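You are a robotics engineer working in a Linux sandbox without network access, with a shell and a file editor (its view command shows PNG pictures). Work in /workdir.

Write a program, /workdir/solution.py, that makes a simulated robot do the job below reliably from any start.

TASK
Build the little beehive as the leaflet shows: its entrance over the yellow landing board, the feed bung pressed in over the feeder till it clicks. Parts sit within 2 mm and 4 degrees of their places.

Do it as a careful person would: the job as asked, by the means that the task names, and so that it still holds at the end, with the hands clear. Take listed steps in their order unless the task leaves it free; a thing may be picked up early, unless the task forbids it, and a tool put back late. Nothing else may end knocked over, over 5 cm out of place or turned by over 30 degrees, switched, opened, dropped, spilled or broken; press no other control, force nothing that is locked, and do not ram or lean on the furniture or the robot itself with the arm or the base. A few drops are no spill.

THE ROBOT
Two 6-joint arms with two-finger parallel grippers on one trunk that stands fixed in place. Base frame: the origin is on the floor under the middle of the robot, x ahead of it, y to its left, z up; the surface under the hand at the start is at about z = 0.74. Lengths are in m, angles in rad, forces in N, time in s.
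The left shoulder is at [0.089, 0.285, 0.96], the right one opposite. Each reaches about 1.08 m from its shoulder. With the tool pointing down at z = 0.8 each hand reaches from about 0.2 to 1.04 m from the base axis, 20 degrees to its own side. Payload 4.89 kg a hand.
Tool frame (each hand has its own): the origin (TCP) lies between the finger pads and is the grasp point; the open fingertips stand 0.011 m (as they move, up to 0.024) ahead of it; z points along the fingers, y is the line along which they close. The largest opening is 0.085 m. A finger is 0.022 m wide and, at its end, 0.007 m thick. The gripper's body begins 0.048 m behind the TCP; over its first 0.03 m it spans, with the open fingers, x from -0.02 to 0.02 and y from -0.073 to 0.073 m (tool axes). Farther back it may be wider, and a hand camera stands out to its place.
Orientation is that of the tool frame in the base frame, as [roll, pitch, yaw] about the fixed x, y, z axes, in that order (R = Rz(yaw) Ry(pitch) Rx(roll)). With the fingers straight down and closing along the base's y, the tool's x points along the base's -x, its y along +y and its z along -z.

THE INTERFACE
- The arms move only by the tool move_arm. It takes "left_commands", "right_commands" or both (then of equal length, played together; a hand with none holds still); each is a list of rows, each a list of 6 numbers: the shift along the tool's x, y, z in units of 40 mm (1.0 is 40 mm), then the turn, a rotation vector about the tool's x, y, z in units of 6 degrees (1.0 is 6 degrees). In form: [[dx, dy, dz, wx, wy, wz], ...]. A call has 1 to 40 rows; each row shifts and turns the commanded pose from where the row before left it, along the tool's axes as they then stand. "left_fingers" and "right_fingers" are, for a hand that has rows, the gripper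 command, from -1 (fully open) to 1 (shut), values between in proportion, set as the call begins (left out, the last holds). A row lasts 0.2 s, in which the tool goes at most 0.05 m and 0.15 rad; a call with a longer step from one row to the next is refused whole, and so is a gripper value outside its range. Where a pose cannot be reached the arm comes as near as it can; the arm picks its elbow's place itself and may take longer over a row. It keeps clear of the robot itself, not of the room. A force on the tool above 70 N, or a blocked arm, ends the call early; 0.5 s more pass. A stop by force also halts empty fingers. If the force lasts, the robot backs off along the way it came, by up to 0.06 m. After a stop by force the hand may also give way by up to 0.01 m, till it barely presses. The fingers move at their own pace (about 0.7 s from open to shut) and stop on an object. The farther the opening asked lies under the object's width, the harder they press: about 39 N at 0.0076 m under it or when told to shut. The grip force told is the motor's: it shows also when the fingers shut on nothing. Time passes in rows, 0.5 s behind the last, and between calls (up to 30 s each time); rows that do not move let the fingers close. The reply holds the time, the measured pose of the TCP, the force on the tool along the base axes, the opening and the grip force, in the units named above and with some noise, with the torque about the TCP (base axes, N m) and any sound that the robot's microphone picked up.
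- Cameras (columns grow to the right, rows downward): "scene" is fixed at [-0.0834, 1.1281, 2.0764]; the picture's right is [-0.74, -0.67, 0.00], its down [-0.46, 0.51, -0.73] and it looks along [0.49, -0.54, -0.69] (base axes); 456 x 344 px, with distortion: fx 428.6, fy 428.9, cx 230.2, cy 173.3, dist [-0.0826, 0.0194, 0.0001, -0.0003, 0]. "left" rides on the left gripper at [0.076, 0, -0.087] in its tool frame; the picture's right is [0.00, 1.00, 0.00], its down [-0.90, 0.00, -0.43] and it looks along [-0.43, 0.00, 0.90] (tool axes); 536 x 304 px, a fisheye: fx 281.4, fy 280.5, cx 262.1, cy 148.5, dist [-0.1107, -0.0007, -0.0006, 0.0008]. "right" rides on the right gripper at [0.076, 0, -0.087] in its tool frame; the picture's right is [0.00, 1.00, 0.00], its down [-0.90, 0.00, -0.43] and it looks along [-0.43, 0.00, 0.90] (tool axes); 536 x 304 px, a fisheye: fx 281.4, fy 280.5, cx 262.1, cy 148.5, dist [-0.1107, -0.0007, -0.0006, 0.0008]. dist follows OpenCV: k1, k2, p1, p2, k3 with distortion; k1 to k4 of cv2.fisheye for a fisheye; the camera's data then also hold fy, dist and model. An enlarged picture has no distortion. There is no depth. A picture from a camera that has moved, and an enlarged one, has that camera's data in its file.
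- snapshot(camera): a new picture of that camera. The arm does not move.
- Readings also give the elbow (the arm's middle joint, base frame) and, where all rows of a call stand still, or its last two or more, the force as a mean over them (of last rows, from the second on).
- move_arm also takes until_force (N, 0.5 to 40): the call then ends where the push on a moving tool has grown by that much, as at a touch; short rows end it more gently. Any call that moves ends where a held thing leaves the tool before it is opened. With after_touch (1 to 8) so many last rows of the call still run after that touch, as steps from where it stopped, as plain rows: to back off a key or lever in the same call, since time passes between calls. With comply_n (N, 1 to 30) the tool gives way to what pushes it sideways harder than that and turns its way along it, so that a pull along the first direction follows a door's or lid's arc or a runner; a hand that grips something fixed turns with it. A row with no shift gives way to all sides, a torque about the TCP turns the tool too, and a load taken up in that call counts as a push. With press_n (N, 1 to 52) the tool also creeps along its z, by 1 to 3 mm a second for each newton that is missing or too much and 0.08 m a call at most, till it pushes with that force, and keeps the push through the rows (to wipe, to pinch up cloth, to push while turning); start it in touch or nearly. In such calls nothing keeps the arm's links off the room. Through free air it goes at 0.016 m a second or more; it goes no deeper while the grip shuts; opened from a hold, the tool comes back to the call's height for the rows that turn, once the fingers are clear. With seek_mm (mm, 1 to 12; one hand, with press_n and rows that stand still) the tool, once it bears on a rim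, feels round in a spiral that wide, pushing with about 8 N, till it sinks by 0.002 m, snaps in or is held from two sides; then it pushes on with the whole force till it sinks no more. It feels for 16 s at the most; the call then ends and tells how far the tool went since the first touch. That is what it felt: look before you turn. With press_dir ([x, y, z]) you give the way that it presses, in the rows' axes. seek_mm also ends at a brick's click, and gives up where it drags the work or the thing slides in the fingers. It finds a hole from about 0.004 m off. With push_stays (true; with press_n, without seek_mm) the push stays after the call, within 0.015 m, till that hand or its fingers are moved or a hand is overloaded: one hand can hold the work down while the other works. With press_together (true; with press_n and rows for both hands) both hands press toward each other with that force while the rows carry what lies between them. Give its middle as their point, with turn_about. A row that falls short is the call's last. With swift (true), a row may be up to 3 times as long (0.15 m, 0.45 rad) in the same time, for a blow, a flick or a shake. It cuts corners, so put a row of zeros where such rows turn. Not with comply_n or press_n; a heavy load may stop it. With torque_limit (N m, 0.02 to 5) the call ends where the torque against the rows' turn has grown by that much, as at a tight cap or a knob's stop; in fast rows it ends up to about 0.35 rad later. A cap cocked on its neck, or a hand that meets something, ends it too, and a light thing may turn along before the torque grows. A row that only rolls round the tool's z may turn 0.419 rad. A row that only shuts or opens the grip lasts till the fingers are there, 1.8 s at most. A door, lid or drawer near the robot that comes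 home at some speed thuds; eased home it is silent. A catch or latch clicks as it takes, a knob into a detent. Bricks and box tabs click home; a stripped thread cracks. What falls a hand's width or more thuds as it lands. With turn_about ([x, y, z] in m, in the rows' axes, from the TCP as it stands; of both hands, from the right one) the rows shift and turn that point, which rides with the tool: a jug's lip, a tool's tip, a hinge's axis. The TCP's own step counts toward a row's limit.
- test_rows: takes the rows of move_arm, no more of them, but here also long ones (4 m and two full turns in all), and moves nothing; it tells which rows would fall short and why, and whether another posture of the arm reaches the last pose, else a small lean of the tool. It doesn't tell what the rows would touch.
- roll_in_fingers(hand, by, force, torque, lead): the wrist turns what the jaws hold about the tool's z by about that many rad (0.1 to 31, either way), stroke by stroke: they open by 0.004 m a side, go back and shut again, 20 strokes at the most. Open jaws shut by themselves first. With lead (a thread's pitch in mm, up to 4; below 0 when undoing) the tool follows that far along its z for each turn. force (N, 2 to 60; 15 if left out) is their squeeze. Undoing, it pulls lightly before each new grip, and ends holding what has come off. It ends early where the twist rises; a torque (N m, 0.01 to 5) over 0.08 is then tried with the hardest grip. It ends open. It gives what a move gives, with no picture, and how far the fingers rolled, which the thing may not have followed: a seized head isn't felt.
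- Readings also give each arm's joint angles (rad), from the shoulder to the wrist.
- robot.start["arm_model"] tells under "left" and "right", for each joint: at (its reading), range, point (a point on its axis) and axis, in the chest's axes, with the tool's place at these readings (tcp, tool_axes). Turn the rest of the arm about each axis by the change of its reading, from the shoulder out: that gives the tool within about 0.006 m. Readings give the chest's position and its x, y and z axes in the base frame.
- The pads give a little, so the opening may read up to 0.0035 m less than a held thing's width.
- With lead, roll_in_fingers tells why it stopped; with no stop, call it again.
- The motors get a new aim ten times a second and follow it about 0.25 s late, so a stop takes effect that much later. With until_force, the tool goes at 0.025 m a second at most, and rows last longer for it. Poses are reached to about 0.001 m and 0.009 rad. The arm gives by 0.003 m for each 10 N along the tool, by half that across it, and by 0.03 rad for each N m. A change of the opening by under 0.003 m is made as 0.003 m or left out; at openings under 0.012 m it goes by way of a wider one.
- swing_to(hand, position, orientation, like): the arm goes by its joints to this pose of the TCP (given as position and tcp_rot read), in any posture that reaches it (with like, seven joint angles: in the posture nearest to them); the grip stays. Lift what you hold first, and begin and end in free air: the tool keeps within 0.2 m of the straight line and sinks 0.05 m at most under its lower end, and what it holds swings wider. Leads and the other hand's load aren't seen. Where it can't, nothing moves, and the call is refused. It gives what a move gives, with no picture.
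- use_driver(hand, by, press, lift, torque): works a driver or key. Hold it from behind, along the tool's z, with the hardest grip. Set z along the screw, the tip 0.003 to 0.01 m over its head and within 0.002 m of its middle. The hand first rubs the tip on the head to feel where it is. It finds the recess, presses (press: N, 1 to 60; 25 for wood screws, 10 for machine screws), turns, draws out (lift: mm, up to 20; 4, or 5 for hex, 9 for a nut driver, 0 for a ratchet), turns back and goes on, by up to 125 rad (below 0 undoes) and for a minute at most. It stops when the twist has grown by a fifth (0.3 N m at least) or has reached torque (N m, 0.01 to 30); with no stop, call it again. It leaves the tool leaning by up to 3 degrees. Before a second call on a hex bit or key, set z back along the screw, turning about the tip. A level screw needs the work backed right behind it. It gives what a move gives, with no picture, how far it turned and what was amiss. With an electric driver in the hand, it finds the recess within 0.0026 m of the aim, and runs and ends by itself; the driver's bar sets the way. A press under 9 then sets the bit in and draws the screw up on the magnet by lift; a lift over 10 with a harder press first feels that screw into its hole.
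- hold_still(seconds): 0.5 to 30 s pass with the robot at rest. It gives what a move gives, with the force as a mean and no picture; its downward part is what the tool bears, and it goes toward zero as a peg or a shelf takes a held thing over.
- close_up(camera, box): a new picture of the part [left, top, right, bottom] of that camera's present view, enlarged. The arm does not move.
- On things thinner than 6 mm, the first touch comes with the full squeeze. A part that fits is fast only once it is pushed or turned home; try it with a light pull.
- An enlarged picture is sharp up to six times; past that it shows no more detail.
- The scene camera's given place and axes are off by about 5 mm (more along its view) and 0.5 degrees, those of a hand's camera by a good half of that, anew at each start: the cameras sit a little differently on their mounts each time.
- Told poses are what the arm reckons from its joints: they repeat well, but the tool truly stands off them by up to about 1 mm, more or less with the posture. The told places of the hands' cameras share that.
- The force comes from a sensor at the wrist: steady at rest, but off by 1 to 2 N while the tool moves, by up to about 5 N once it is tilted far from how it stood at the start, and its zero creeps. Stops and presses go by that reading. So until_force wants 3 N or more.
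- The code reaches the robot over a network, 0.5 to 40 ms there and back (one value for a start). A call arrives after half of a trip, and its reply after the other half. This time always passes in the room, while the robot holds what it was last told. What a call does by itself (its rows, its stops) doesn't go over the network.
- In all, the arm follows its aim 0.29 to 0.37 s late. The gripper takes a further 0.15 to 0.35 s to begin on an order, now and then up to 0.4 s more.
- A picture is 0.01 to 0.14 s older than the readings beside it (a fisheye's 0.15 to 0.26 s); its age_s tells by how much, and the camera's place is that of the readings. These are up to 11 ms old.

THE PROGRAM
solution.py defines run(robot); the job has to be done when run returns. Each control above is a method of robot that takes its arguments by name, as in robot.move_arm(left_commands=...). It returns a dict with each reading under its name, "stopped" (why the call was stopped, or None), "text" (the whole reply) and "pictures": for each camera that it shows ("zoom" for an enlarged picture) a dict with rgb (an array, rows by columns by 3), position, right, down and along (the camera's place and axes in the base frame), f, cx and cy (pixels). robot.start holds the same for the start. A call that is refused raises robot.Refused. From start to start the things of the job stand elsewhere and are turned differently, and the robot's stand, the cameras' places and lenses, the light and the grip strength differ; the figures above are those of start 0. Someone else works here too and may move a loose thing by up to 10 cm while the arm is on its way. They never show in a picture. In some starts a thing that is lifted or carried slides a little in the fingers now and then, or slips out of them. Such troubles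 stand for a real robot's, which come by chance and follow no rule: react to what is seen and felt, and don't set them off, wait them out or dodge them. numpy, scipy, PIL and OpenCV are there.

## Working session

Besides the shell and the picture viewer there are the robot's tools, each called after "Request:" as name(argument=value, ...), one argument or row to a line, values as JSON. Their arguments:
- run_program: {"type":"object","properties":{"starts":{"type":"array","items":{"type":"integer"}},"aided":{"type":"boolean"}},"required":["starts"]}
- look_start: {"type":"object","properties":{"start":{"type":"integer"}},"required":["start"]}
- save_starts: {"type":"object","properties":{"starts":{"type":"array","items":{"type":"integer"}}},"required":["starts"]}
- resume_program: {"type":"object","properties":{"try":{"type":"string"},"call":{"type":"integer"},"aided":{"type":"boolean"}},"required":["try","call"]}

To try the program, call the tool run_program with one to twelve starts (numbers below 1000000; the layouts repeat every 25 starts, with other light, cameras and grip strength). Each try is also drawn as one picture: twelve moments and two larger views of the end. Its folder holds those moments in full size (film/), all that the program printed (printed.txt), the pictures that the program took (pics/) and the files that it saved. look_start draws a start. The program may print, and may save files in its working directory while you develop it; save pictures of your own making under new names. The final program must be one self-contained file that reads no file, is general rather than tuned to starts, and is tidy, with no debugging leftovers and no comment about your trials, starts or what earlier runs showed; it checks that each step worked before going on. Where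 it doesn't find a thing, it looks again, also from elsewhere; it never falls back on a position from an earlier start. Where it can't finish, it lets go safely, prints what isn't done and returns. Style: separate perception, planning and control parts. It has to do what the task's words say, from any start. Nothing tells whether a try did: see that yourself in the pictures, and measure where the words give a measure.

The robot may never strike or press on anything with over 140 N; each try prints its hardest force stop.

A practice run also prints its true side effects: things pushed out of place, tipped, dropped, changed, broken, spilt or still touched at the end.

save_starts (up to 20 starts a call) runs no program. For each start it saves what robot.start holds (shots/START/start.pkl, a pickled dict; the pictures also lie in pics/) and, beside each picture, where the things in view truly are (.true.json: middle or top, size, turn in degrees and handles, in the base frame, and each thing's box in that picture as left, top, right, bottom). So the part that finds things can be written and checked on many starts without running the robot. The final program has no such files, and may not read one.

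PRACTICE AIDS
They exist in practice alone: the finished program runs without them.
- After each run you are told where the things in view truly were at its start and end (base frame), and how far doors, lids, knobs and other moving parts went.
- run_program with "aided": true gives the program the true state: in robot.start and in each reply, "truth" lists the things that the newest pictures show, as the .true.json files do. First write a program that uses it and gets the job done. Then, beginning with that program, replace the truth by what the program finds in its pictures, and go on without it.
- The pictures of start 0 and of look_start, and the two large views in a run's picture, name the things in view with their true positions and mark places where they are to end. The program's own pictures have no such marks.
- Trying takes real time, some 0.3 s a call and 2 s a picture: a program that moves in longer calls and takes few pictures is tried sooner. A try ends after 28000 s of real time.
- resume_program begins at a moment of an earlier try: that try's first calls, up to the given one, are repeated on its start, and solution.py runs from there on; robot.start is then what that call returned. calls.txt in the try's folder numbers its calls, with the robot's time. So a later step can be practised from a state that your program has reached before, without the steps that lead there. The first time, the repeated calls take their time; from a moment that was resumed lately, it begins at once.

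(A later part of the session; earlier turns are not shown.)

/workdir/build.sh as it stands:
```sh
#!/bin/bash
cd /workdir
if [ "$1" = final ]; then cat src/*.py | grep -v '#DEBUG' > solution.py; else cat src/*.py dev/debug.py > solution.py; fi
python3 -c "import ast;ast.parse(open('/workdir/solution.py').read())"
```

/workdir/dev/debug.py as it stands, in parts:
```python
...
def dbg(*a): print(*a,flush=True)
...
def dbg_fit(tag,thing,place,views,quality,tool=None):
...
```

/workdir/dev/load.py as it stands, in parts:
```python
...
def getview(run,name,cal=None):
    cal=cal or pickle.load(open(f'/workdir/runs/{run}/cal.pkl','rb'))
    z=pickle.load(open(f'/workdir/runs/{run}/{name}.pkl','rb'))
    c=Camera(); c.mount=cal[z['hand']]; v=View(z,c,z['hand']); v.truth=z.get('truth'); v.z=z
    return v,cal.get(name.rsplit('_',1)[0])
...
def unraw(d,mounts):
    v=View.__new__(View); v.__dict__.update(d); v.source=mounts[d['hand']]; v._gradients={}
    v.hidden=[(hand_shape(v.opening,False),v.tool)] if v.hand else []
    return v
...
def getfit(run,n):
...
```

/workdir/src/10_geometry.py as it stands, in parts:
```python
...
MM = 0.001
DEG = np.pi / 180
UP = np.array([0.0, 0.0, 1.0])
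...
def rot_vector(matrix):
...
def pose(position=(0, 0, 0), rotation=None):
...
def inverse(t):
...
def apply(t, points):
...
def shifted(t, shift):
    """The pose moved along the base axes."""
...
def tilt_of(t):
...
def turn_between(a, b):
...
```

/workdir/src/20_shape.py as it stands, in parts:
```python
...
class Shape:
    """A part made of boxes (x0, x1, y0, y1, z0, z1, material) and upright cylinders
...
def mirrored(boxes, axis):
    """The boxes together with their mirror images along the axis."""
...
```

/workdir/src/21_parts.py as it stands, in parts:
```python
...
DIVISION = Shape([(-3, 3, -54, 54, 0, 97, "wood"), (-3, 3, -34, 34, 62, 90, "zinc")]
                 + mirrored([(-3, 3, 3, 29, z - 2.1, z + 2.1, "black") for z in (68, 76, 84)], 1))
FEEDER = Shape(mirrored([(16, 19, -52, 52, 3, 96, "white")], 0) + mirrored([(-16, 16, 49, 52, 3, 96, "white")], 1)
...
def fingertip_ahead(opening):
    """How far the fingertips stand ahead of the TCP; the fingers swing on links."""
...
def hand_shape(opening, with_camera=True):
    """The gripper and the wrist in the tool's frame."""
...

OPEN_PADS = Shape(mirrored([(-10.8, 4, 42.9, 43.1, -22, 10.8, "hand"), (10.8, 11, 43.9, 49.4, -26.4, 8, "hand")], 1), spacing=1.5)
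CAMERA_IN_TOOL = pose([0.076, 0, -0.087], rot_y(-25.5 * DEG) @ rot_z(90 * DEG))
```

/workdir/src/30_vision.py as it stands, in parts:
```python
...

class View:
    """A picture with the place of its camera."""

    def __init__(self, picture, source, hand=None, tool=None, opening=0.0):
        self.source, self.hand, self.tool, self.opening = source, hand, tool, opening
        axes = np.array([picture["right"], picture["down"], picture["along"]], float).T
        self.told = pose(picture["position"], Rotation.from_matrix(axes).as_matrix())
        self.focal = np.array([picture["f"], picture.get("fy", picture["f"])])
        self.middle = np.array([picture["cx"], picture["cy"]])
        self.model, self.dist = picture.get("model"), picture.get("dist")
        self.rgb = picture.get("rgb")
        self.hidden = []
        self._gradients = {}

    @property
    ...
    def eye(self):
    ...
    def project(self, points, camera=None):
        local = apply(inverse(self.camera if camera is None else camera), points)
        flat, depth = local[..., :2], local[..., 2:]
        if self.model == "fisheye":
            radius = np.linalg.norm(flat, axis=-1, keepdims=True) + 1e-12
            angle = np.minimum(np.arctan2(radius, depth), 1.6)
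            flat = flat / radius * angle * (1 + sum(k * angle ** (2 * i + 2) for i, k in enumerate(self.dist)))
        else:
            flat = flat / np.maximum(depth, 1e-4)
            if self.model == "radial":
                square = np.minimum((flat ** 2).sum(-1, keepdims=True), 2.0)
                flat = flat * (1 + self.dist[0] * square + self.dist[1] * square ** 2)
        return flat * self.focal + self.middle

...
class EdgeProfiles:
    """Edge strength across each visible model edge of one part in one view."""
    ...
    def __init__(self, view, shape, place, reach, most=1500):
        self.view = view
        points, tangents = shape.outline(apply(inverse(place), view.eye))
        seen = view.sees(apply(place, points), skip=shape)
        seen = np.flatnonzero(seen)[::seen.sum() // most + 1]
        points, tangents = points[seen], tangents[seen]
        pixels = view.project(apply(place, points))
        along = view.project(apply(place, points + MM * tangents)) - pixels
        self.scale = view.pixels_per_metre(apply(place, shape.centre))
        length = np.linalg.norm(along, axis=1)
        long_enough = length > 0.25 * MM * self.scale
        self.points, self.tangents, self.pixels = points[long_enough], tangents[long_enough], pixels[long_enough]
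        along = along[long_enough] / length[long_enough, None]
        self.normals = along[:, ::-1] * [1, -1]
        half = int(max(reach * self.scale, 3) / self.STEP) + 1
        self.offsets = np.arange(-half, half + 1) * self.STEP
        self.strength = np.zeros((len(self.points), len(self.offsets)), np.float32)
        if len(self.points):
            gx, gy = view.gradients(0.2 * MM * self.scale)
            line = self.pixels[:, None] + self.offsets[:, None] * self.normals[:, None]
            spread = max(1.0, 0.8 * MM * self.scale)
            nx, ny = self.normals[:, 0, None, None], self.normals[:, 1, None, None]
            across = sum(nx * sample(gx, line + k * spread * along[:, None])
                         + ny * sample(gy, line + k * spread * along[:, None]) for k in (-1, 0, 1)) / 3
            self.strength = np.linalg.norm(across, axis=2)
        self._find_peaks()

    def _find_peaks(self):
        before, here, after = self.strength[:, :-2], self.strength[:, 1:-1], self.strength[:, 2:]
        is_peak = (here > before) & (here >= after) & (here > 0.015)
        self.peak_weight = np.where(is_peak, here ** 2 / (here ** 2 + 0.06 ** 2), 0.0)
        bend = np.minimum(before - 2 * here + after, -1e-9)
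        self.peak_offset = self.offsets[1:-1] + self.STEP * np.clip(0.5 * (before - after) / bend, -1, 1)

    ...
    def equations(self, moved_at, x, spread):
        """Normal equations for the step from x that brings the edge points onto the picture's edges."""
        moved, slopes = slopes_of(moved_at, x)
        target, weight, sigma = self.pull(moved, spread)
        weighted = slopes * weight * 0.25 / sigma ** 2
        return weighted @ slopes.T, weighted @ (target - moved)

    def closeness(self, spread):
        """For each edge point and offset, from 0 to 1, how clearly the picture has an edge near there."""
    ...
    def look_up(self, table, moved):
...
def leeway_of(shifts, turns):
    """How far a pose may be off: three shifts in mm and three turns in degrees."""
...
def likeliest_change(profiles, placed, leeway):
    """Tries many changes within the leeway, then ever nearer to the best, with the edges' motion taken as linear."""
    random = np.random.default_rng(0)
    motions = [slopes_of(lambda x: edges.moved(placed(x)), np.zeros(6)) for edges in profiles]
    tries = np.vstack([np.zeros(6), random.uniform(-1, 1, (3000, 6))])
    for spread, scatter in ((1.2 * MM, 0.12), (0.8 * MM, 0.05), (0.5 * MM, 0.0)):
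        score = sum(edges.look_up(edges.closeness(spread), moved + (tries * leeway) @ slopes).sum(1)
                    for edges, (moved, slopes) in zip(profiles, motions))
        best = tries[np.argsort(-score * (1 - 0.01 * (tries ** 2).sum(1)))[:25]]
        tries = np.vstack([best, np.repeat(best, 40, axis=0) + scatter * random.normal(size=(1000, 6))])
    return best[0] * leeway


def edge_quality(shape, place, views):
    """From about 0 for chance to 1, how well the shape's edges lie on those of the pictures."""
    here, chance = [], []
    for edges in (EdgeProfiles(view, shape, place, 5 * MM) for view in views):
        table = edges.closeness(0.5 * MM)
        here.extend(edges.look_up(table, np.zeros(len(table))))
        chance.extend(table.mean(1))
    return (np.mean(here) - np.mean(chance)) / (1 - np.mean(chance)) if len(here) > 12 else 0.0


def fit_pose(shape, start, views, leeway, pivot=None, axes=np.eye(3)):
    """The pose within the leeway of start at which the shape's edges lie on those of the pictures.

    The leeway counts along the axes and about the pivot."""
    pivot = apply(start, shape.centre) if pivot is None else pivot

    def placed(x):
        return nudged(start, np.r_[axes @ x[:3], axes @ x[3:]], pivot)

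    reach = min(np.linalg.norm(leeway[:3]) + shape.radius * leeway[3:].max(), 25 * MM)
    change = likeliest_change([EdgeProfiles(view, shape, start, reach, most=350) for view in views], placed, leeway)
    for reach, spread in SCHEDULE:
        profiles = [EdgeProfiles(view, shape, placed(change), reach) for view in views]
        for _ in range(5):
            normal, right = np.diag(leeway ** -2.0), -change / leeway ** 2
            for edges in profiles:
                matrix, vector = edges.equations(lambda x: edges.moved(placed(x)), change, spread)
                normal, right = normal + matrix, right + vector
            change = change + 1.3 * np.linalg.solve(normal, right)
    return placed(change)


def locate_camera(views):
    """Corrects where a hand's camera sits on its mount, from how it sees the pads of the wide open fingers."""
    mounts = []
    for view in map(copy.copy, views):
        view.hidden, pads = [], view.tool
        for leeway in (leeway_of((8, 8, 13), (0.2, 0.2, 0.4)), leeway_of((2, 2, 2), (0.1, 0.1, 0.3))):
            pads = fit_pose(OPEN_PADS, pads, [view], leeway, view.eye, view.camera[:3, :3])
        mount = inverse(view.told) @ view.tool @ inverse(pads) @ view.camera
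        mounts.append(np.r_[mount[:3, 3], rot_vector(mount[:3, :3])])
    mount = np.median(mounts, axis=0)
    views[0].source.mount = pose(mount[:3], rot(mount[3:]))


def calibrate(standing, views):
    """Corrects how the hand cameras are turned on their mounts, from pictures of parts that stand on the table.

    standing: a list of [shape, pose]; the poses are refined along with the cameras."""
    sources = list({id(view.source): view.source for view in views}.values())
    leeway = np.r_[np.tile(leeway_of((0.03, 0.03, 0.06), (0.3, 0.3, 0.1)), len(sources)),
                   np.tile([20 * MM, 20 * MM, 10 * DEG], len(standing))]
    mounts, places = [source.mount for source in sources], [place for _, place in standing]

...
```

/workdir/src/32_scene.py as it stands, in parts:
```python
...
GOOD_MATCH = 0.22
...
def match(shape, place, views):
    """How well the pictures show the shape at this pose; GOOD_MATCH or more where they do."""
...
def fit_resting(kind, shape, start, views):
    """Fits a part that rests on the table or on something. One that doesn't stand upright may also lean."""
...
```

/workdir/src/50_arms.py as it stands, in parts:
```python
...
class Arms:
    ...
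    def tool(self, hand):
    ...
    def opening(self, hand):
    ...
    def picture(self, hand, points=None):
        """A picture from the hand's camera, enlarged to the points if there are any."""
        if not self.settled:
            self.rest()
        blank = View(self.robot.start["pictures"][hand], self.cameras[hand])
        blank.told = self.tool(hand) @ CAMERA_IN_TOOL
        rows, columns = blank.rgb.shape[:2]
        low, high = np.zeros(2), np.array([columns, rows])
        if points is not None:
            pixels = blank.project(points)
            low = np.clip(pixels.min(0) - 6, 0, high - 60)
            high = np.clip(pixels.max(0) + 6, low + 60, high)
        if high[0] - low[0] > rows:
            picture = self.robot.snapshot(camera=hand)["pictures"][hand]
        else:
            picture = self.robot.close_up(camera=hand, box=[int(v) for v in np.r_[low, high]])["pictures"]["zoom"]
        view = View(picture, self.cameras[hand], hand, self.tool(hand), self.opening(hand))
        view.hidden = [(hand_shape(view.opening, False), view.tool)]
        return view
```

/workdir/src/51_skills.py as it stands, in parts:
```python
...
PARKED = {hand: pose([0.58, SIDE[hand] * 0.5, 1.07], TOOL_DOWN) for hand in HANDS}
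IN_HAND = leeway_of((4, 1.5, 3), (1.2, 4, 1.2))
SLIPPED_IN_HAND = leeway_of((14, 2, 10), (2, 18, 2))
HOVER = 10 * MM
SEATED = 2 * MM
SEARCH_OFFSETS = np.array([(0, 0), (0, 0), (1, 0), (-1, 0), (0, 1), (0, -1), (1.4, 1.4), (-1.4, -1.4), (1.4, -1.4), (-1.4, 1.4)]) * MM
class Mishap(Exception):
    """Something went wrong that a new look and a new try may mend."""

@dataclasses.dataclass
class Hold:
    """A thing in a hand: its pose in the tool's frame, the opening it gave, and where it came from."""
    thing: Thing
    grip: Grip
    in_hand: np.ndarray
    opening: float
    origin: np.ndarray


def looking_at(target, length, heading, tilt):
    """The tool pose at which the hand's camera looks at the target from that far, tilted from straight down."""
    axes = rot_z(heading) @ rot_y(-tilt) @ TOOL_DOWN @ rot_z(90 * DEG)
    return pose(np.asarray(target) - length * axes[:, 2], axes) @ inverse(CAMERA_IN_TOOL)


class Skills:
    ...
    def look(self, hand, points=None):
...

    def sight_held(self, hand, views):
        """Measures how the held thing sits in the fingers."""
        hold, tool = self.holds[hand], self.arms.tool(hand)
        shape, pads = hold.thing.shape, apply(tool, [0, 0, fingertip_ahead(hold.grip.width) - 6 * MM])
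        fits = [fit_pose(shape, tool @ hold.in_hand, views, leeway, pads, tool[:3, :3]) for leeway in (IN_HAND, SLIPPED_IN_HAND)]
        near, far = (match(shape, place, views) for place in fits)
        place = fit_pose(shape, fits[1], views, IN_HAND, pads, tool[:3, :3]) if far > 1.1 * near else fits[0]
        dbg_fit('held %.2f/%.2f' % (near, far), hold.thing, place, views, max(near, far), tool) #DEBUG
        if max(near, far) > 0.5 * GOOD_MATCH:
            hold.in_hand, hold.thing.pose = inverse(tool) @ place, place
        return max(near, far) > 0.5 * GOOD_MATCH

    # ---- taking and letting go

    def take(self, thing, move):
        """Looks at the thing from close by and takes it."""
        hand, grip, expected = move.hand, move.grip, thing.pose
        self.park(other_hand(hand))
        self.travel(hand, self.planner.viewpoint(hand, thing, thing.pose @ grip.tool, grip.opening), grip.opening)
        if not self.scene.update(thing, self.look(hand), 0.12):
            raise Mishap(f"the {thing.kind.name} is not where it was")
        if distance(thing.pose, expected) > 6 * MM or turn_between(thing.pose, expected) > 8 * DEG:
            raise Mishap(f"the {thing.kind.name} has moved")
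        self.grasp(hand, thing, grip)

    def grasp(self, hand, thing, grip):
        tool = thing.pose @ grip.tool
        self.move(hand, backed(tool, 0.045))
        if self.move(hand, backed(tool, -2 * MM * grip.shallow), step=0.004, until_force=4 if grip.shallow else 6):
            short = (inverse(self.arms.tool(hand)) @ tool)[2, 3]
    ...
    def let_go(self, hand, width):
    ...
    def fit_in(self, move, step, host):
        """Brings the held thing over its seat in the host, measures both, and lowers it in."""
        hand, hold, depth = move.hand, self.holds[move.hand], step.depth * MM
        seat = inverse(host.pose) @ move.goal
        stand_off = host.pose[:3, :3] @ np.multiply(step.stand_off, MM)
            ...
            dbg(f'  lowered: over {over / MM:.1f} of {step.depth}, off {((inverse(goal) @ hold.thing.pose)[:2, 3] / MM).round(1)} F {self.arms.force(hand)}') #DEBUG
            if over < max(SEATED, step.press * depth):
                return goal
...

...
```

```bash
cd /workdir && cat > dev/ed.py <<'EOF'
def sub(f,a,b):
    f='/workdir/src/'+f
    s=open(f).read(); assert s.count(a)==1,(f,a,s.count(a)); open(f,'w').write(s.replace(a,b))
def between(f,a,b,new):
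    """replace from the start of a up to (not including) b"""
    f='/workdir/src/'+f
    s=open(f).read(); assert s.count(a)==1,(f,a,s.count(a)); i=s.index(a); j=s.index(b,i+1) if b else len(s)
    open(f,'w').write(s[:i]+new+s[j:])
EOF
cd dev && python3 - <<'EOF'
from ed import *
between('21_parts.py','OPEN_PADS =','CAMERA_IN_TOOL =','''OPEN_PADS = Shape(mirrored([(-10.8, 4, 42.9, 43.1, -22, 10.8, "hand"), (10.8, 11, 43.9, 49.4, -26.4, 8, "hand"),
                            (6.2, 11, 43.9, 49.4, -26.4, -26.2, "hand")], 1), spacing=1)
''')
between('30_vision.py','def locate_camera','def calibrate','''def locate_camera(views):
    """Corrects where a hand's camera sits on its mount, from how it sees the pads of the wide open fingers."""
    views = [copy.copy(view) for view in views]
    for view in views:
        view.hidden, view.told = [], CAMERA_IN_TOOL
    camera = views[0].camera
    rough = fit_pose(OPEN_PADS, np.eye(4), views, leeway_of((8, 8, 13), (0.2, 0.2, 0.4)), camera[:3, 3], camera[:3, :3])
    fits = [fit_pose(OPEN_PADS, shifted(rough, slid * MM * UP), views, leeway_of((1, 1, 1), (0.05, 0.05, 0.3)))
            for slid in (-6, -3, 0, 3, 6)]
    pads = max(fits, key=lambda place: edge_quality(OPEN_PADS, place, views))
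    views[0].source.mount = inverse(CAMERA_IN_TOOL) @ inverse(pads) @ camera


''')
between('30_vision.py','class View:','        self.focal','''class View:
    """A picture from a hand's camera, with the tool's pose and the opening at which it was taken."""

    def __init__(self, picture, source, hand, tool, opening):
        self.source, self.hand, self.tool, self.opening = source, hand, tool, opening
        self.told = tool @ CAMERA_IN_TOOL
''')
sub('30_vision.py','''        self.rgb = picture.get("rgb")
        self.hidden = []
''','''        self.rgb = picture["rgb"]
        self.hidden = [(hand_shape(opening, False), tool)]
''')
sub('30_vision.py','''        self.model, self.dist = picture.get("model"), picture.get("dist")
''','''        self.model, self.dist = picture.get("model"), picture.get("dist")
''')
sub('30_vision.py','''            if self.model == "radial":
                square = np.minimum((flat ** 2).sum(-1, keepdims=True), 2.0)
                flat = flat * (1 + self.dist[0] * square + self.dist[1] * square ** 2)
''','')
sub('50_arms.py','''        blank = View(self.robot.start["pictures"][hand], self.cameras[hand])
        blank.told = self.tool(hand) @ CAMERA_IN_TOOL
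''','''        blank = self._view(hand, self.robot.start["pictures"][hand])
''')
between('50_arms.py','        view = View(picture, self.cameras',None,'''        return self._view(hand, picture)

    def _view(self, hand, picture):
        return View(picture, self.cameras[hand], hand, self.tool(hand), self.opening(hand))


''')
s=open('load.py').read()
s=s.replace("v.source=mounts[d['hand']]; v._gradients={}","v.source=mounts[d['hand']]; v._gradients={}; v.told=v.tool@CAMERA_IN_TOOL")
s=s.replace("v=View(z,c,z['hand']);","v=View(z,c,z['hand'],pose(z['position'],np.array([z['right'],z['down'],z['along']]).T)@inverse(CAMERA_IN_TOOL),0.085); v.hidden=[];")
open('load.py','w').write(s)
EOF
python3 cal3.py 17 19 | cut -c1-70; python3 cal2.py 17
```

```text
17 left 0.0853 [-1.07 -3.41  2.51  0.04  0.08 -0.  ] [ 76.   0. -87.]
17 left 0.0853 [-1.17 -3.43  2.48 -0.01  0.03 -0.16] [ 76.   0. -87.]
17 left 0.0853 [-1.08 -3.41  2.5   0.03 -0.02 -0.18] [ 76.  -0. -87.]
17 left 0.0853 [-1.25 -3.45  2.47 -0.01  0.02 -0.24] [ 76.  -0. -87.]
17 right 0.0853 [-0.13 -5.17 -2.28  0.02 -0.05  0.19] [ 76.   0. -87.]
17 right 0.0853 [-0.67 -5.27 -2.27  0.    0.12 -0.03] [ 76.   0. -87.]
17 right 0.0853 [-0.39 -5.31 -1.98  0.02  0.09  0.21] [ 76.   0. -87.]
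17 right 0.0853 [-0.32 -7.8   3.45  0.03 -0.05  0.03] [ 76.   0. -87.]
19 left 0.0852 [-0.48  1.14 -2.3   0.06  0.07 -0.08] [ 76.   0. -87.]
19 left 0.0852 [-0.37  1.04 -2.15 -0.01  0.02 -0.07] [ 76.   0. -87.]
19 left 0.0852 [-0.37  1.12 -2.43  0.03 -0.01 -0.13] [ 76.  -0. -87.]
19 left 0.0852 [-0.45  1.07 -2.16  0.01  0.1  -0.01] [ 76.   0. -87.]
19 right 0.0852 [ 0.32 -0.18 -3.67 -0.03  0.03 -0.34] [ 76.   0. -87.]
19 right 0.0852 [ 0.31 -0.16 -3.65  0.01  0.18 -0.04] [ 76.   0. -87.]
19 right 0.0852 [ 0.69 -0.19 -3.52 -0.02 -0.01 -0.03] [ 76.   0. -87.]
19 right 0.0852 [ 0.54 -0.04 -4.    0.02  0.01 -0.11] [ 76.   0. -87.]
17 left rel [0. 0. 0.]
  pads [-1.15 -3.42  2.5   0.01  0.03 -0.16]
    view 5 [-2.87 -3.31  0.19 -0.17  0.44  0.03] pad pt [-1.02  0.47 -2.41]
    view 8 [-0.13 -4.09  2.85 -0.27 -0.07 -0.15] pad pt [ 0.81 -0.12  0.2 ]
    view 6 [-0.96 -3.4   2.94 -0.14  0.16 -0.32] pad pt [0.54 0.32 0.35]
    view 6 [ 1.04 -5.07  3.4  -0.26 -0.1  -0.27] pad pt [ 2.01 -1.12  0.75]
    view 5 [-2.48 -3.93  1.88 -0.22  0.45 -0.27] pad pt [-0.45 -0.05 -0.75]
    view 5 [ 0.37 -2.89  1.9   0.06 -0.3  -0.25] pad pt [ 0.94  0.43 -0.57]
17 right rel [0. 0. 0.]
  pads [-0.58 -5.26 -2.14  0.04  0.12  0.08]
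    view 9 [ 0.39 -5.16 -2.85 -0.04  0.17  0.07] pad pt [ 1.07  0.24 -0.75]
    view 7 [ 0.91 -7.6  -3.18 -0.34  0.18 -0.02] pad pt [ 1.65 -1.61 -1.24]
    view 2 [ 0.21 -7.14 -7.98 -0.51 -0.05 -0.01] pad pt [ 0.51 -0.83 -6.14]
    view 6 [ 1.32 -5.64 -3.88 -0.16 -0.03 -0.02] pad pt [ 1.67 -0.01 -1.85]
    view 4 [ 2.92 -3.31 -2.59  0.26 -0.24 -0.07] pad pt [ 2.89  1.53 -0.34]
    view 5 [-2.34 -5.73 -2.91 -0.04  0.5   0.1 ] pad pt [-1.04 -0.33 -0.81]
```

```bash
cd /workdir/dev && (python3 st.py 15 5 > /tmp/o1 2>&1 &) ; python3 st.py 17 19; sleep 12; cat /tmp/o1
```

```text
, 17, 28, [], rack 0.4/0.2, divis 0.4/0.2, wax f 0.4/0.2, wax f 0.9/0.2, wax f 1.0/0.2, body 1.7/0.4, roof 0.6/0.1, floor 0.4/0.3, crown 0.8/0.0, feede 0.1/0.2, mesh  0.5/0.3, feed  0.7/0.0, cell  1.0/0.0, entra 1.7/2.6, bung  0.8/0.5, leafl@[ 1.01 -0.37]
   table [ 0.58 -0.68] [1.24 0.56]
   cams [-1.16 -3.98  2.71 -0.27  0.06 -0.13] [-0.94 -5.48 -2.24 -0.08  0.31  0.02]

, 19, 29, [], rack 0.7/0.2, divis 1.0/0.2, wax f 0.9/0.2, wax f 0.7/0.2, wax f 0.6/0.2, body 1.3/0.5, roof 1.7/0.2, floor 1.3/0.0, crown 1.3/0.4, feede 1.5/0.6, mesh  0.3/0.1, feed  1.5/0.0, cell  1.4/0.0, entra 2.5/3.5, bung  1.6/0.0, leafl@[ 1.09 -0.3 ]
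   table [ 0.65 -0.68] [1.31 0.56]
   cams [-0.38  0.73 -2.34 -0.18  0.02 -0.06] [ 0.39 -0.35 -3.84 -0.11  0.03 -0.3 ]

, 15, 28, [], rack 0.7/0.2, divis 0.4/0.2, wax f 0.8/0.2, wax f 0.8/0.2, wax f 1.0/0.2, body 0.2/0.1, roof 1.1/0.0, floor 0.9/0.4, crown 0.8/0.0, feede 0.7/0.2, mesh  0.4/0.5, feed  0.1/0.0, cell  0.3/0.0, entra 2.8/1.5, bung  0.8/0.2, leafl@[ 1.05 -0.4 ]
   table [ 0.64 -0.67] [1.29 0.56]
   cams [ 0.76 -2.89  4.1   0.07 -0.04  0.01] [ 0.21  0.65  2.02 -0.33  0.14 -0.17]

, 5, 30, [], rack 0.3/0.2, divis 0.8/0.2, wax f 0.2/0.2, wax f 0.5/0.2, wax f 0.1/0.2, body 0.6/0.5, roof 1.7/0.3, floor 1.3/0.3, crown 1.4/0.1, feede 0.7/0.5, mesh  0.7/0.1, feed  1.4/0.0, cell  2.2/0.0, entra 3.8/3.0, bung @[ 0.7  -0.48], leafl@[ 1.05 -0.35]
   table [ 0.59 -0.68] [1.26 0.56]
   cams [-0.06  1.98 -0.44  0.06  0.25 -0.2 ] [-0.37 -0.39 -2.06  0.09  0.06  0.12]
```

```bash
cd /workdir/dev && python3 - <<'EOF'
from ed import *
between('51_skills.py','IN_HAND = leeway_of','HOVER =','''IN_HAND = leeway_of((4, 1.5, 3), (1.2, 4, 1.2))
FIRM_IN_HAND = leeway_of((2, 1, 0.05), (1.2, 2, 1.2))
SLIPPED_IN_HAND = leeway_of((14, 2, 10), (2, 18, 2))
''')
between('51_skills.py','@dataclasses.dataclass\nclass Hold','def looking_at','''@dataclasses.dataclass
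class Hold:
    """A thing in a hand: its pose in the tool's frame, the opening it gave, and where it came from.
    `bias` leads from the pose that a single picture suggests to the true one."""
    thing: Thing
    grip: Grip
    in_hand: np.ndarray
    opening: float
    origin: np.ndarray
    bias: np.ndarray = dataclasses.field(default_factory=lambda: np.eye(4))


''')
between('51_skills.py','    def sight_held','    # ---- taking and letting go','''    def fit_held(self, hand, start, views, leeway):
        tool = self.arms.tool(hand)
        pads = apply(tool, [0, 0, fingertip_ahead(self.holds[hand].grip.width) - 6 * MM])
        return fit_pose(self.holds[hand].thing.shape, start, views, leeway, pads, tool[:3, :3])

    def sight_grasped(self, hand):
        """Measures the thing just gripped, which still stands where it stood. Tells whether it is there."""
        hold, thing = self.holds[hand], self.holds[hand].thing
        views = self.look(hand, apply(thing.pose, thing.shape.corners * 1.2))
        tool = self.arms.tool(hand)
        if tilt_of(thing.pose) > 2 * DEG:
            return self.sight_held(hand, views)
        place = fit_resting(thing.kind, thing.shape, tool @ hold.in_hand, views)
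        quality = match(thing.shape, place, views)
        dbg_fit('grasped', thing, place, views, quality, tool) #DEBUG
        hold.in_hand, thing.pose = inverse(tool) @ place, place
        hold.bias = hold.in_hand @ inverse(self.fit_held(hand, place, views, IN_HAND)) @ tool
        dbg('    bias', (apply(hold.bias, [0, 0, 0.02]) / MM - [0, 0, 20]).round(1), (rot_vector(hold.bias[:3, :3]) / DEG).round(1)) #DEBUG
        return quality > 0.6 * GOOD_MATCH

    def sight_held(self, hand, views):
        """Measures how the held thing sits in the fingers now. Tells whether it was seen there."""
        hold, tool = self.holds[hand], self.arms.tool(hand)
        shape, expected = hold.thing.shape, tool @ inverse(hold.bias) @ hold.in_hand
        fits = [self.fit_held(hand, expected, views, leeway) for leeway in (IN_HAND, SLIPPED_IN_HAND)]
        near, far = (match(shape, place, views) for place in fits)
        place = self.fit_held(hand, fits[1], views, IN_HAND) if far > 1.1 * near else fits[0]
        slid = (inverse(tool) @ place @ inverse(expected) @ tool)[2, 3]
        if abs(slid) < 1.3 * MM and turn_between(place, expected) < 2 * DEG:
            place = self.fit_held(hand, expected, views, FIRM_IN_HAND)
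        place = tool @ hold.bias @ inverse(tool) @ place
        dbg_fit('held %.2f/%.2f slid %.1f' % (near, far, slid / MM), hold.thing, place, views, max(near, far), tool) #DEBUG
        if max(near, far) > 0.5 * GOOD_MATCH:
            hold.in_hand, hold.thing.pose = inverse(tool) @ place, place
        return max(near, far) > 0.5 * GOOD_MATCH

''')
sub('51_skills.py','''        self.grasp(hand, thing, grip)

    def grasp''','''        self.grasp(hand, thing, grip)
        if not self.sight_grasped(hand):
            self.let_go(hand, grip.opening)
            raise Mishap(f"the {thing.kind.name} doesn't sit in the fingers as it should")

    def grasp''')
sub('51_skills.py','if over < max(SEATED, step.press * depth):','if over < max(min(4 * MM, max(SEATED, depth / 10)), step.press * depth):')
EOF
cd .. && ./build.sh
```

```text
Traceback (most recent call last):
  File "<stdin>", line 2, in <module>
  File "/workdir/dev/ed.py", line 7, in between
    s=open(f).read(); assert s.count(a)==1,(f,a,s.count(a)); i=s.index(a); j=s.index(b,i+1) if b else len(s)
                             ^^^^^^^^^^^^^
AssertionError: ('/workdir/src/51_skills.py', 'IN_HAND = leeway_of', 2)
```

Request:
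run_program(
  starts=[0],
)

```text
start 0: the program crashed; ended at 368 s after 198 calls; force stops 0; side effects: hive division is still touched; picture: runs/013_start0/film.png
truly, at the start (base frame, m): hive floor middle [0.947, 0.124, 0.75], turned -86.0 degrees; mesh screen middle [0.851, -0.079, 0.749], turned -163.0 degrees; hive body middle [0.916, 0.444, 0.795], turned 144.0 degrees; entrance slide middle [0.696, 0.568, 0.745], turned 27.0 degrees; division board middle [0.685, 0.244, 0.796], turned -94.0 degrees; wax frame middle [0.694, 0.381, 0.788], turned -94.0 degrees; wax frame middle [0.691, 0.335, 0.788], turned -94.0 degrees; wax frame middle [0.688, 0.29, 0.788], turned -94.0 degrees; fondant feeder middle [0.682, 0.034, 0.788], turned 93.0 degrees; crown board middle [0.693, -0.131, 0.755], turned -89.0 degrees; cell plug middle [0.611, -0.269, 0.757], turned -145.0 degrees; hive roof middle [0.883, -0.262, 0.764], turned -79.0 degrees; feed bung middle [0.722, -0.414, 0.753], turned -74.0 degrees; frame rack middle [0.691, 0.331, 0.751], turned -94.0 degrees; bung block middle [0.695, -0.325, 0.752], turned -90.0 degrees
truly, at the end (base frame, m): hive floor middle [0.703, 0.079, 0.75], turned -91.0 degrees; mesh screen middle [0.722, 0.105, 0.763], turned -90.0 degrees; hive body middle [0.716, 0.078, 0.809], turned -91.0 degrees; entrance slide middle [0.643, 0.128, 0.791], turned -91.0 degrees; division board middle [0.725, 0.043, 0.916], turned -90.0 degrees; wax frame middle [0.694, 0.382, 0.788], turned -94.0 degrees; wax frame middle [0.691, 0.336, 0.788], turned -94.0 degrees; wax frame middle [0.688, 0.29, 0.788], turned -94.0 degrees; fondant feeder middle [0.846, 0.325, 0.788], turned -133.0 degrees; crown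 board middle [0.693, -0.131, 0.755], turned -89.0 degrees; cell plug middle [0.611, -0.269, 0.757], turned -145.0 degrees; hive roof middle [0.883, -0.262, 0.764], turned -79.0 degrees; feed bung middle [0.722, -0.414, 0.753], turned -74.0 degrees; frame rack middle [0.691, 0.332, 0.751], turned -94.0 degrees; bung block middle [0.695, -0.325, 0.752], turned -90.0 degrees
nce slide q0.65 d[ 1.   2.2 -2.2] r[-0.3  0.7  1.2]
  #16 held 0.56/0.50 entrance slide q0.56 d[-0.3 -0.  -0.3] r[ 0.7  1.  -0.2]
  #17 taker entrance slide q0.40 d[-1.3  0.8  0.9] r[ 1.3  0.8 -0.3]
  #18 held 0.65/0.65 entrance slide q0.65 d[ 0.4  0.4 -0.9] r[-0.1  0.5  0. ]
  #19 update body q0.54 d[0.4 1.1 0.1] r[ 0.   0.  -0.1]
  lowered: over 1.0 of 51, off [0.5 0.8] F [0.5 1.2 0.7]
  #20 update body q0.52 d[-0.4 -0.7  0.1] r[-0.   0.  -0.2]
  #21 verify entrance slide q0.40 d[ 0.5 -0.3  0. ] r[0.7 0.2 0.6]
STEP division board left tilt 0 cost 0.0 t=278.7
  #22 update division board q0.62 d[0.3 0.1 0. ] r[ 0. -0.  0.]
  #23 held 0.67/0.66 division board q0.67 d[ 1.6  0.4 -1.6] r[0.2 1.  0.1]
  #24 update body q0.62 d[0.4 0.3 0.2] r[0.  0.  0.1]
  lowered: over 102.0 of 104, off [-0.6 -1.4] F [-0.4  0.  -1.1]
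  #25 held 0.66/0.64 division board q0.66 d[-0.   0.  -0.2] r[-0.   0.1 -0. ]
  #26 update body q0.60 d[ 0.2 -0.2  0.1] r[0. 0. 0.]
  lowered: over 103.0 of 104, off [-0.9 -1.6] F [-1.3  0.1 -0.8]
  lowered: over 103.7 of 104, off [ 0.4 -1.3] F [ 0.3  0.3 -0.8]
  lowered: over 103.1 of 104, off [-0.7 -1.2] F [-0.3  0.1 -0.6]
  lowered: over 104.7 of 104, off [0.2 0.6] F [0.  0.3 1.2]
  lowered: over 2.8 of 104, off [-0.2 -3.3] F [0.2 0.4 0.5]
  lowered: over 104.9 of 104, off [1.6 1.4] F [0.6 0.3 0.4]
  lowered: over 104.9 of 104, off [-1.9 -1.8] F [0.2 0.2 0.6]
  lowered: over 104.6 of 104, off [ 2.1 -1.3] F [-0.1  0.   0.6]
  lowered: over 105.0 of 104, off [-2.1  1.3] F [0.1 0.2 0.6]
Trying again: the division board doesn't go in
Traceback (most recent call last):
  File "solution.py", line 1789, in run
    Builder(robot).build()
    ~~~~~~~~~~~~~~~~~~~~^^
  File "solution.py", line 1706, in build
    self.persist(lambda: self.do_step(step))
    ~~~~~~~~~~~~^^^^^^^^^^^^^^^^^^^^^^^^^^^^
  File "solution.py", line 1714, in persist
    if action():
       ~~~~~~^^
  File "solution.py", line 1706, in <lambda>
    self.persist(lambda: self.do_step(step))
                         ~~~~~~~~~~~~^^^^^^
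  File "solution.py", line 1778, in do_step
    goal = self.skills.fit_in(move, step, host)
  File "solution.py", line 1656, in fit_in
    raise Mishap(f"the {step.kind.name} doesn't go in")
<run_path>.Mishap: the division board doesn't go in
```

```bash
cd /workdir/runs/013_start0 && head -32 printed.txt; cd ../../dev; python3 mont.py 3 500 ../runs/013_start0/f0{12,13,18,19,23,24}.jpg
```

```text
cams [ 0.6  0.7  5.8  0.1 -0.2 -0. ] [-0.3 -0.3  4.2 -0.1 -0.   0.2] 16 real 92
site [0.72 0.08] -90.00000000000001
shift feeder left to [0.845 0.325] cost 0.5
  #1 update feeder q0.34 d[ 0.5 -0.8 -0.2] r[ 0.   0.  -0.2]
  #2 held 0.53/0.53 feeder q0.53 d[-1.1 -0.2  1.5] r[-0.3 -0.1  0.2]
shift floor left to [0.72 0.08] cost 1.9
  #3 update floor q0.53 d[ 1.  -0.5 -0.2] r[ 0.   0.  -0.1]
  #4 held 0.46/0.46 floor q0.46 d[ 0.1 -0.1  0.4] r[ 0.   0.2 -0.3]
STEP mesh screen right tilt 0 cost 0.8 t=121.0
  #5 update mesh screen q0.64 d[ 0.  -0.2  0.1] r[-0.  -0.  -0.1]
  #6 held 0.62/0.62 mesh screen q0.62 d[-0.2  0.2 -1.5] r[-0.  -0.1  0.1]
  #7 update floor q0.46 d[-0.4  0.6 -0.1] r[ 0.   0.  -0.1]
  lowered: over 1.9 of 6, off [0.1 0.1] F [-0.7  0.3  1. ]
  #8 update floor q0.43 d[ 0.2 -0.4 -0.1] r[ 0.   0.  -0.2]
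  #9 verify mesh screen q0.57 d[-0.5 -0.6  1.2] r[ 0.9 -0.2  0.2]
STEP body left tilt 0 cost 0.4 t=155.7
  #10 update body q0.46 d[ 0.3  0.4 -0.3] r[-0.  -0.  -0.2]
  #11 held 0.45/0.45 body q0.45 d[-0.3 -0.2  0.6] r[-0.2  0.   0.2]
  #12 update floor q0.40 d[ 1.7 -1.2 -0. ] r[ 0.  -0.   0.3]
  lowered: over 0.1 of 6, off [-0.2  0. ] F [-1.9  0.5  3.2]
  #13 update floor q0.37 d[ 0.6  0.2 -0. ] r[ 0.  0. -0.]
  #14 verify body q0.44 d[-0.2 -0.6  0. ] r[-0.4  0.  -0.1]
STEP entrance slide right tilt 10 cost 0.6 t=201.7
  #15 update entrance slide q0.65 d[ 1.   2.2 -2.2] r[-0.3  0.7  1.2]
  #16 held 0.56/0.50 entrance slide q0.56 d[-0.3 -0.  -0.3] r[ 0.7  1.  -0.2]
  #17 taker entrance slide q0.40 d[-1.3  0.8  0.9] r[ 1.3  0.8 -0.3]
  #18 held 0.65/0.65 entrance slide q0.65 d[ 0.4  0.4 -0.9] r[-0.1  0.5  0. ]
  #19 update body q0.54 d[0.4 1.1 0.1] r[ 0.   0.  -0.1]
  lowered: over 1.0 of 51, off [0.5 0.8] F [0.5 1.2 0.7]
  #20 update body q0.52 d[-0.4 -0.7  0.1] r[-0.   0.  -0.2]
  #21 verify entrance slide q0.40 d[ 0.5 -0.3  0. ] r[0.7 0.2 0.6]
STEP division board left tilt 0 cost 0.0 t=278.7
```

View /tmp/a.png

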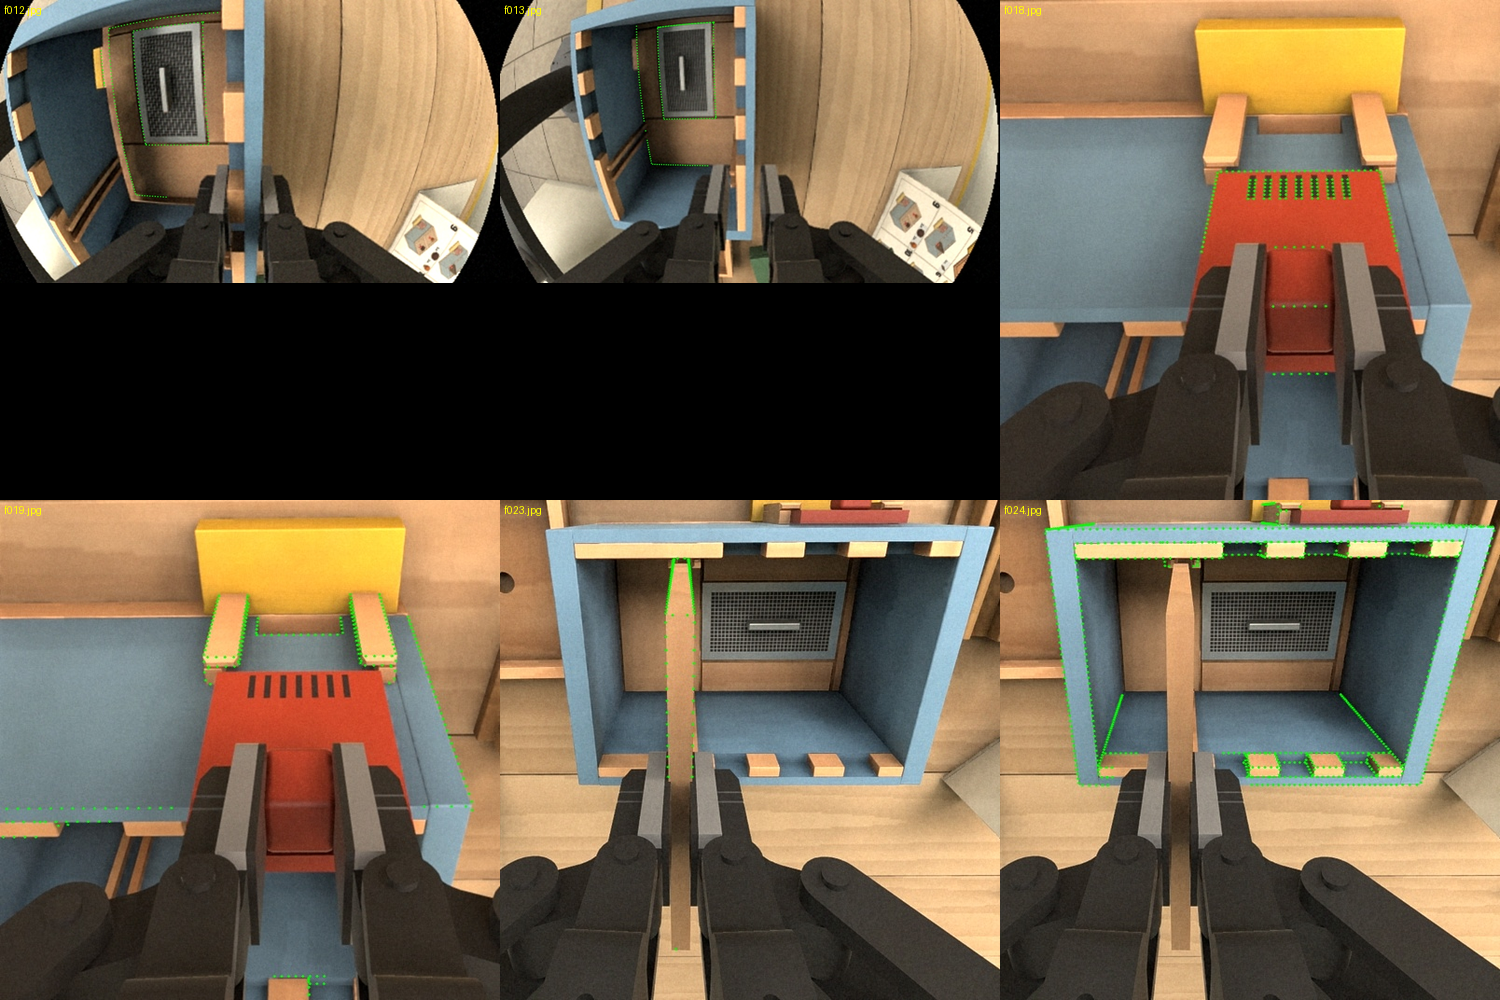

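```bash
cd /workdir/dev && cat > refit.py <<'EOF'
from load import *
np.set_printoptions(suppress=True,precision=1,linewidth=150)
run=sys.argv[1]
import re
log=open(glob.glob(f'/workdir/runs/{run}*/printed.txt')[0]).read()
for n,tag in re.findall(r'#(\d+) (\w+)',log):
    v,k,b,a=getfit(run,int(n)); sh=k.shape
    if tag=='held':
        p=fit_pose(sh,b,[v],IN_HAND,apply(v.tool,[0,0,.017]),v.tool[:3,:3]); R=v.tool[:3,:3]
    elif tag=='update': p=fit_resting(k,sh,b,[v]); R=np.eye(3)
    else: continue
    f=lambda p:np.r_[R.T@(p-b)[:3,3]/MM,R.T@rot_vector(p[:3,:3]@b[:3,:3].T)/DEG]
    off=max(match(sh,fit_resting(k,sh,shifted(p,[dx,dy,0]),[v]),[v]) for dx,dy in ((.025,0),(0,.025),(-.025,0),(0,-.025)))
    print(n,tag,k.name,'old',f(a),'new',f(p),'q %.2f off %.2f'%(match(sh,p,[v]),off))
EOF
python3 refit.py 013 > /tmp/old; python3 - <<'EOF'
from ed import *
sub('30_vision.py','''        along = along[long_enough] / length[long_enough, None]
''','''        along = along[long_enough] / length[long_enough, None]
        self.share = self._shares()
''')
sub('30_vision.py','''    def _find_peaks(self):''','''    def _shares(self):
        """The weight of each point. The points of one edge err together, so a long edge counts like a short one."""
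        lines = np.round(np.c_[np.cross(self.points, self.tangents) / (0.1 * MM), 10 * np.abs(self.tangents)])
        _, line, counts = np.unique(lines, axis=0, return_inverse=True, return_counts=True)
        return np.minimum(3.0, 12 / counts[line.ravel()])

    def _find_peaks(self):''')
sub('30_vision.py','weighted = slopes * weight * 0.25 / sigma ** 2','weighted = slopes * weight * self.share * 0.25 / sigma ** 2')
sub('30_vision.py','score = sum(edges.look_up(edges.closeness(spread), moved + (tries * leeway) @ slopes).sum(1)','score = sum(edges.look_up(edges.closeness(spread), moved + (tries * leeway) @ slopes) @ edges.share')
between('30_vision.py','    here, chance = [], []','def fit_pose','''    here, chance, shares = [], [], []
    for edges in (EdgeProfiles(view, shape, place, 5 * MM) for view in views):
        table = edges.closeness(0.5 * MM)
        here.extend(edges.look_up(table, np.zeros(len(table))))
        chance.extend(table.mean(1))
        shares.extend(edges.share)
    if len(here) <= 12:
        return 0.0
    here, chance = np.average([here, chance], axis=1, weights=shares)
    return (here - chance) / (1 - chance)


''')
sub('21_parts.py','''for z in (68, 76, 84)], 1))''','''for z in (68, 76, 84)], 1), spacing=1.5)''')
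EOF
python3 refit.py 013 > /tmp/new; paste -d'|' /tmp/new <(sed 's/.* q / q /' /tmp/old)
```

```text
1 update feeder old [ 0.5 -0.8 -0.2  0.   0.  -0.2] new [ 0.5 -0.8 -0.1  0.   0.  -0.1] q 0.33 off 0.09| q 0.34 off 0.16
2 held feeder old [-1.2  0.1  1.5 -0.3 -0.1  0.2] new [-1.1 -0.1  1.5 -0.2 -0.   0.2] q 0.56 off 0.09| q 0.53 off 0.12
3 update floor old [ 1.  -0.5 -0.2  0.   0.  -0.1] new [ 0.9 -0.5 -0.1  0.   0.  -0.2] q 0.52 off 0.29| q 0.53 off 0.32
4 held floor old [ 0.2 -0.1  0.4  0.   0.2 -0.3] new [ 0.1 -0.3 -0.3  0.3 -0.9  0. ] q 0.43 off 0.24| q 0.46 off 0.36
5 update mesh screen old [ 0.  -0.2  0.1 -0.  -0.  -0.1] new [ 0.1 -0.1  0.1 -0.  -0.  -0.2] q 0.62 off 0.27| q 0.64 off 0.31
6 held mesh screen old [-0.2  0.2 -1.5 -0.  -0.1  0.1] new [-0.4  0.2 -1.4 -0.1 -0.6  0. ] q 0.59 off 0.41| q 0.62 off 0.48
7 update floor old [-0.4  0.6 -0.1  0.   0.  -0.1] new [-0.3  0.5 -0.   0.   0.  -0.3] q 0.41 off 0.29| q 0.46 off 0.47
8 update floor old [ 0.2 -0.5 -0.1  0.   0.  -0.2] new [ 0.3 -0.6 -0.   0.   0.  -0.5] q 0.39 off 0.14| q 0.43 off 0.27
10 update body old [ 0.3  0.3 -0.3 -0.  -0.  -0.2] new [ 0.3  0.5 -0.2 -0.  -0.  -0.1] q 0.42 off 0.15| q 0.46 off 0.14
11 held body old [-0.3  0.1  0.6 -0.2  0.   0.2] new [-0.   0.1  0.6 -0.3  0.2  0.2] q 0.43 off 0.16| q 0.45 off 0.22
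12 update floor old [ 1.7 -1.1 -0.   0.  -0.   0.3] new [ 1.7 -1.  -0.   0.  -0.   0.3] q 0.36 off 0.24| q 0.40 off 0.32
13 update floor old [ 0.6  0.2 -0.   0.   0.  -0. ] new [ 0.6  0.1 -0.   0.   0.  -0.1] q 0.37 off 0.19| q 0.37 off 0.19
15 update entrance slide old [ 0.2  1.8 -2.2 -0.3  0.7  1.2] new [ 0.1  2.  -1.8 -0.2  1.1  1.1] q 0.65 off 0.20| q 0.65 off 0.22
16 held entrance slide old [-0.4 -0.1 -0.9  0.7  1.  -0.2] new [-2.6 -0.  -1.6  0.6  2.8 -0.3] q 0.59 off 0.17| q 0.55 off 0.28
18 held entrance slide old [ 0.7  0.5 -0.9 -0.1  0.5  0. ] new [ 0.7  0.5 -0.4 -0.2  0.9  0.1] q 0.64 off 0.25| q 0.65 off 0.29
19 update body old [ 0.4  1.1  0.1  0.   0.  -0.1] new [ 0.4  1.1  0.1  0.   0.  -0.1] q 0.58 off 0.14| q 0.54 off 0.25
20 update body old [-0.4 -0.7  0.1 -0.   0.  -0.2] new [-0.7 -0.5  0.1  0.   0.  -0.2] q 0.46 off 0.15| q 0.52 off 0.18
22 update division board old [ 0.3  0.1  0.   0.  -0.   0. ] new [ 0.4  0.2  0.   0.  -0.  -0. ] q 0.58 off 0.53| q 0.62 off 0.52
23 held division board old [ 2.4  0.2 -1.6  0.2  1.   0.1] new [ 0.4 -0.  -0.6  0.3 -0.1  0.1] q 0.57 off 0.36| q 0.67 off 0.39
24 update body old [0.4 0.3 0.2 0.  0.  0.1] new [0.4 0.4 0.1 0.  0.  0.1] q 0.59 off 0.15| q 0.62 off 0.19
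25 held division board old [ 0.   0.  -0.2 -0.   0.1 -0. ] new [-2.  -0.   0.8 -0.  -0.9  0. ] q 0.58 off 0.36| q 0.67 off 0.42
26 update body old [ 0.1 -0.2  0.1  0.   0.   0. ] new [ 0.1 -0.1  0.   0.   0.   0. ] q 0.58 off 0.12| q 0.60 off 0.16
```

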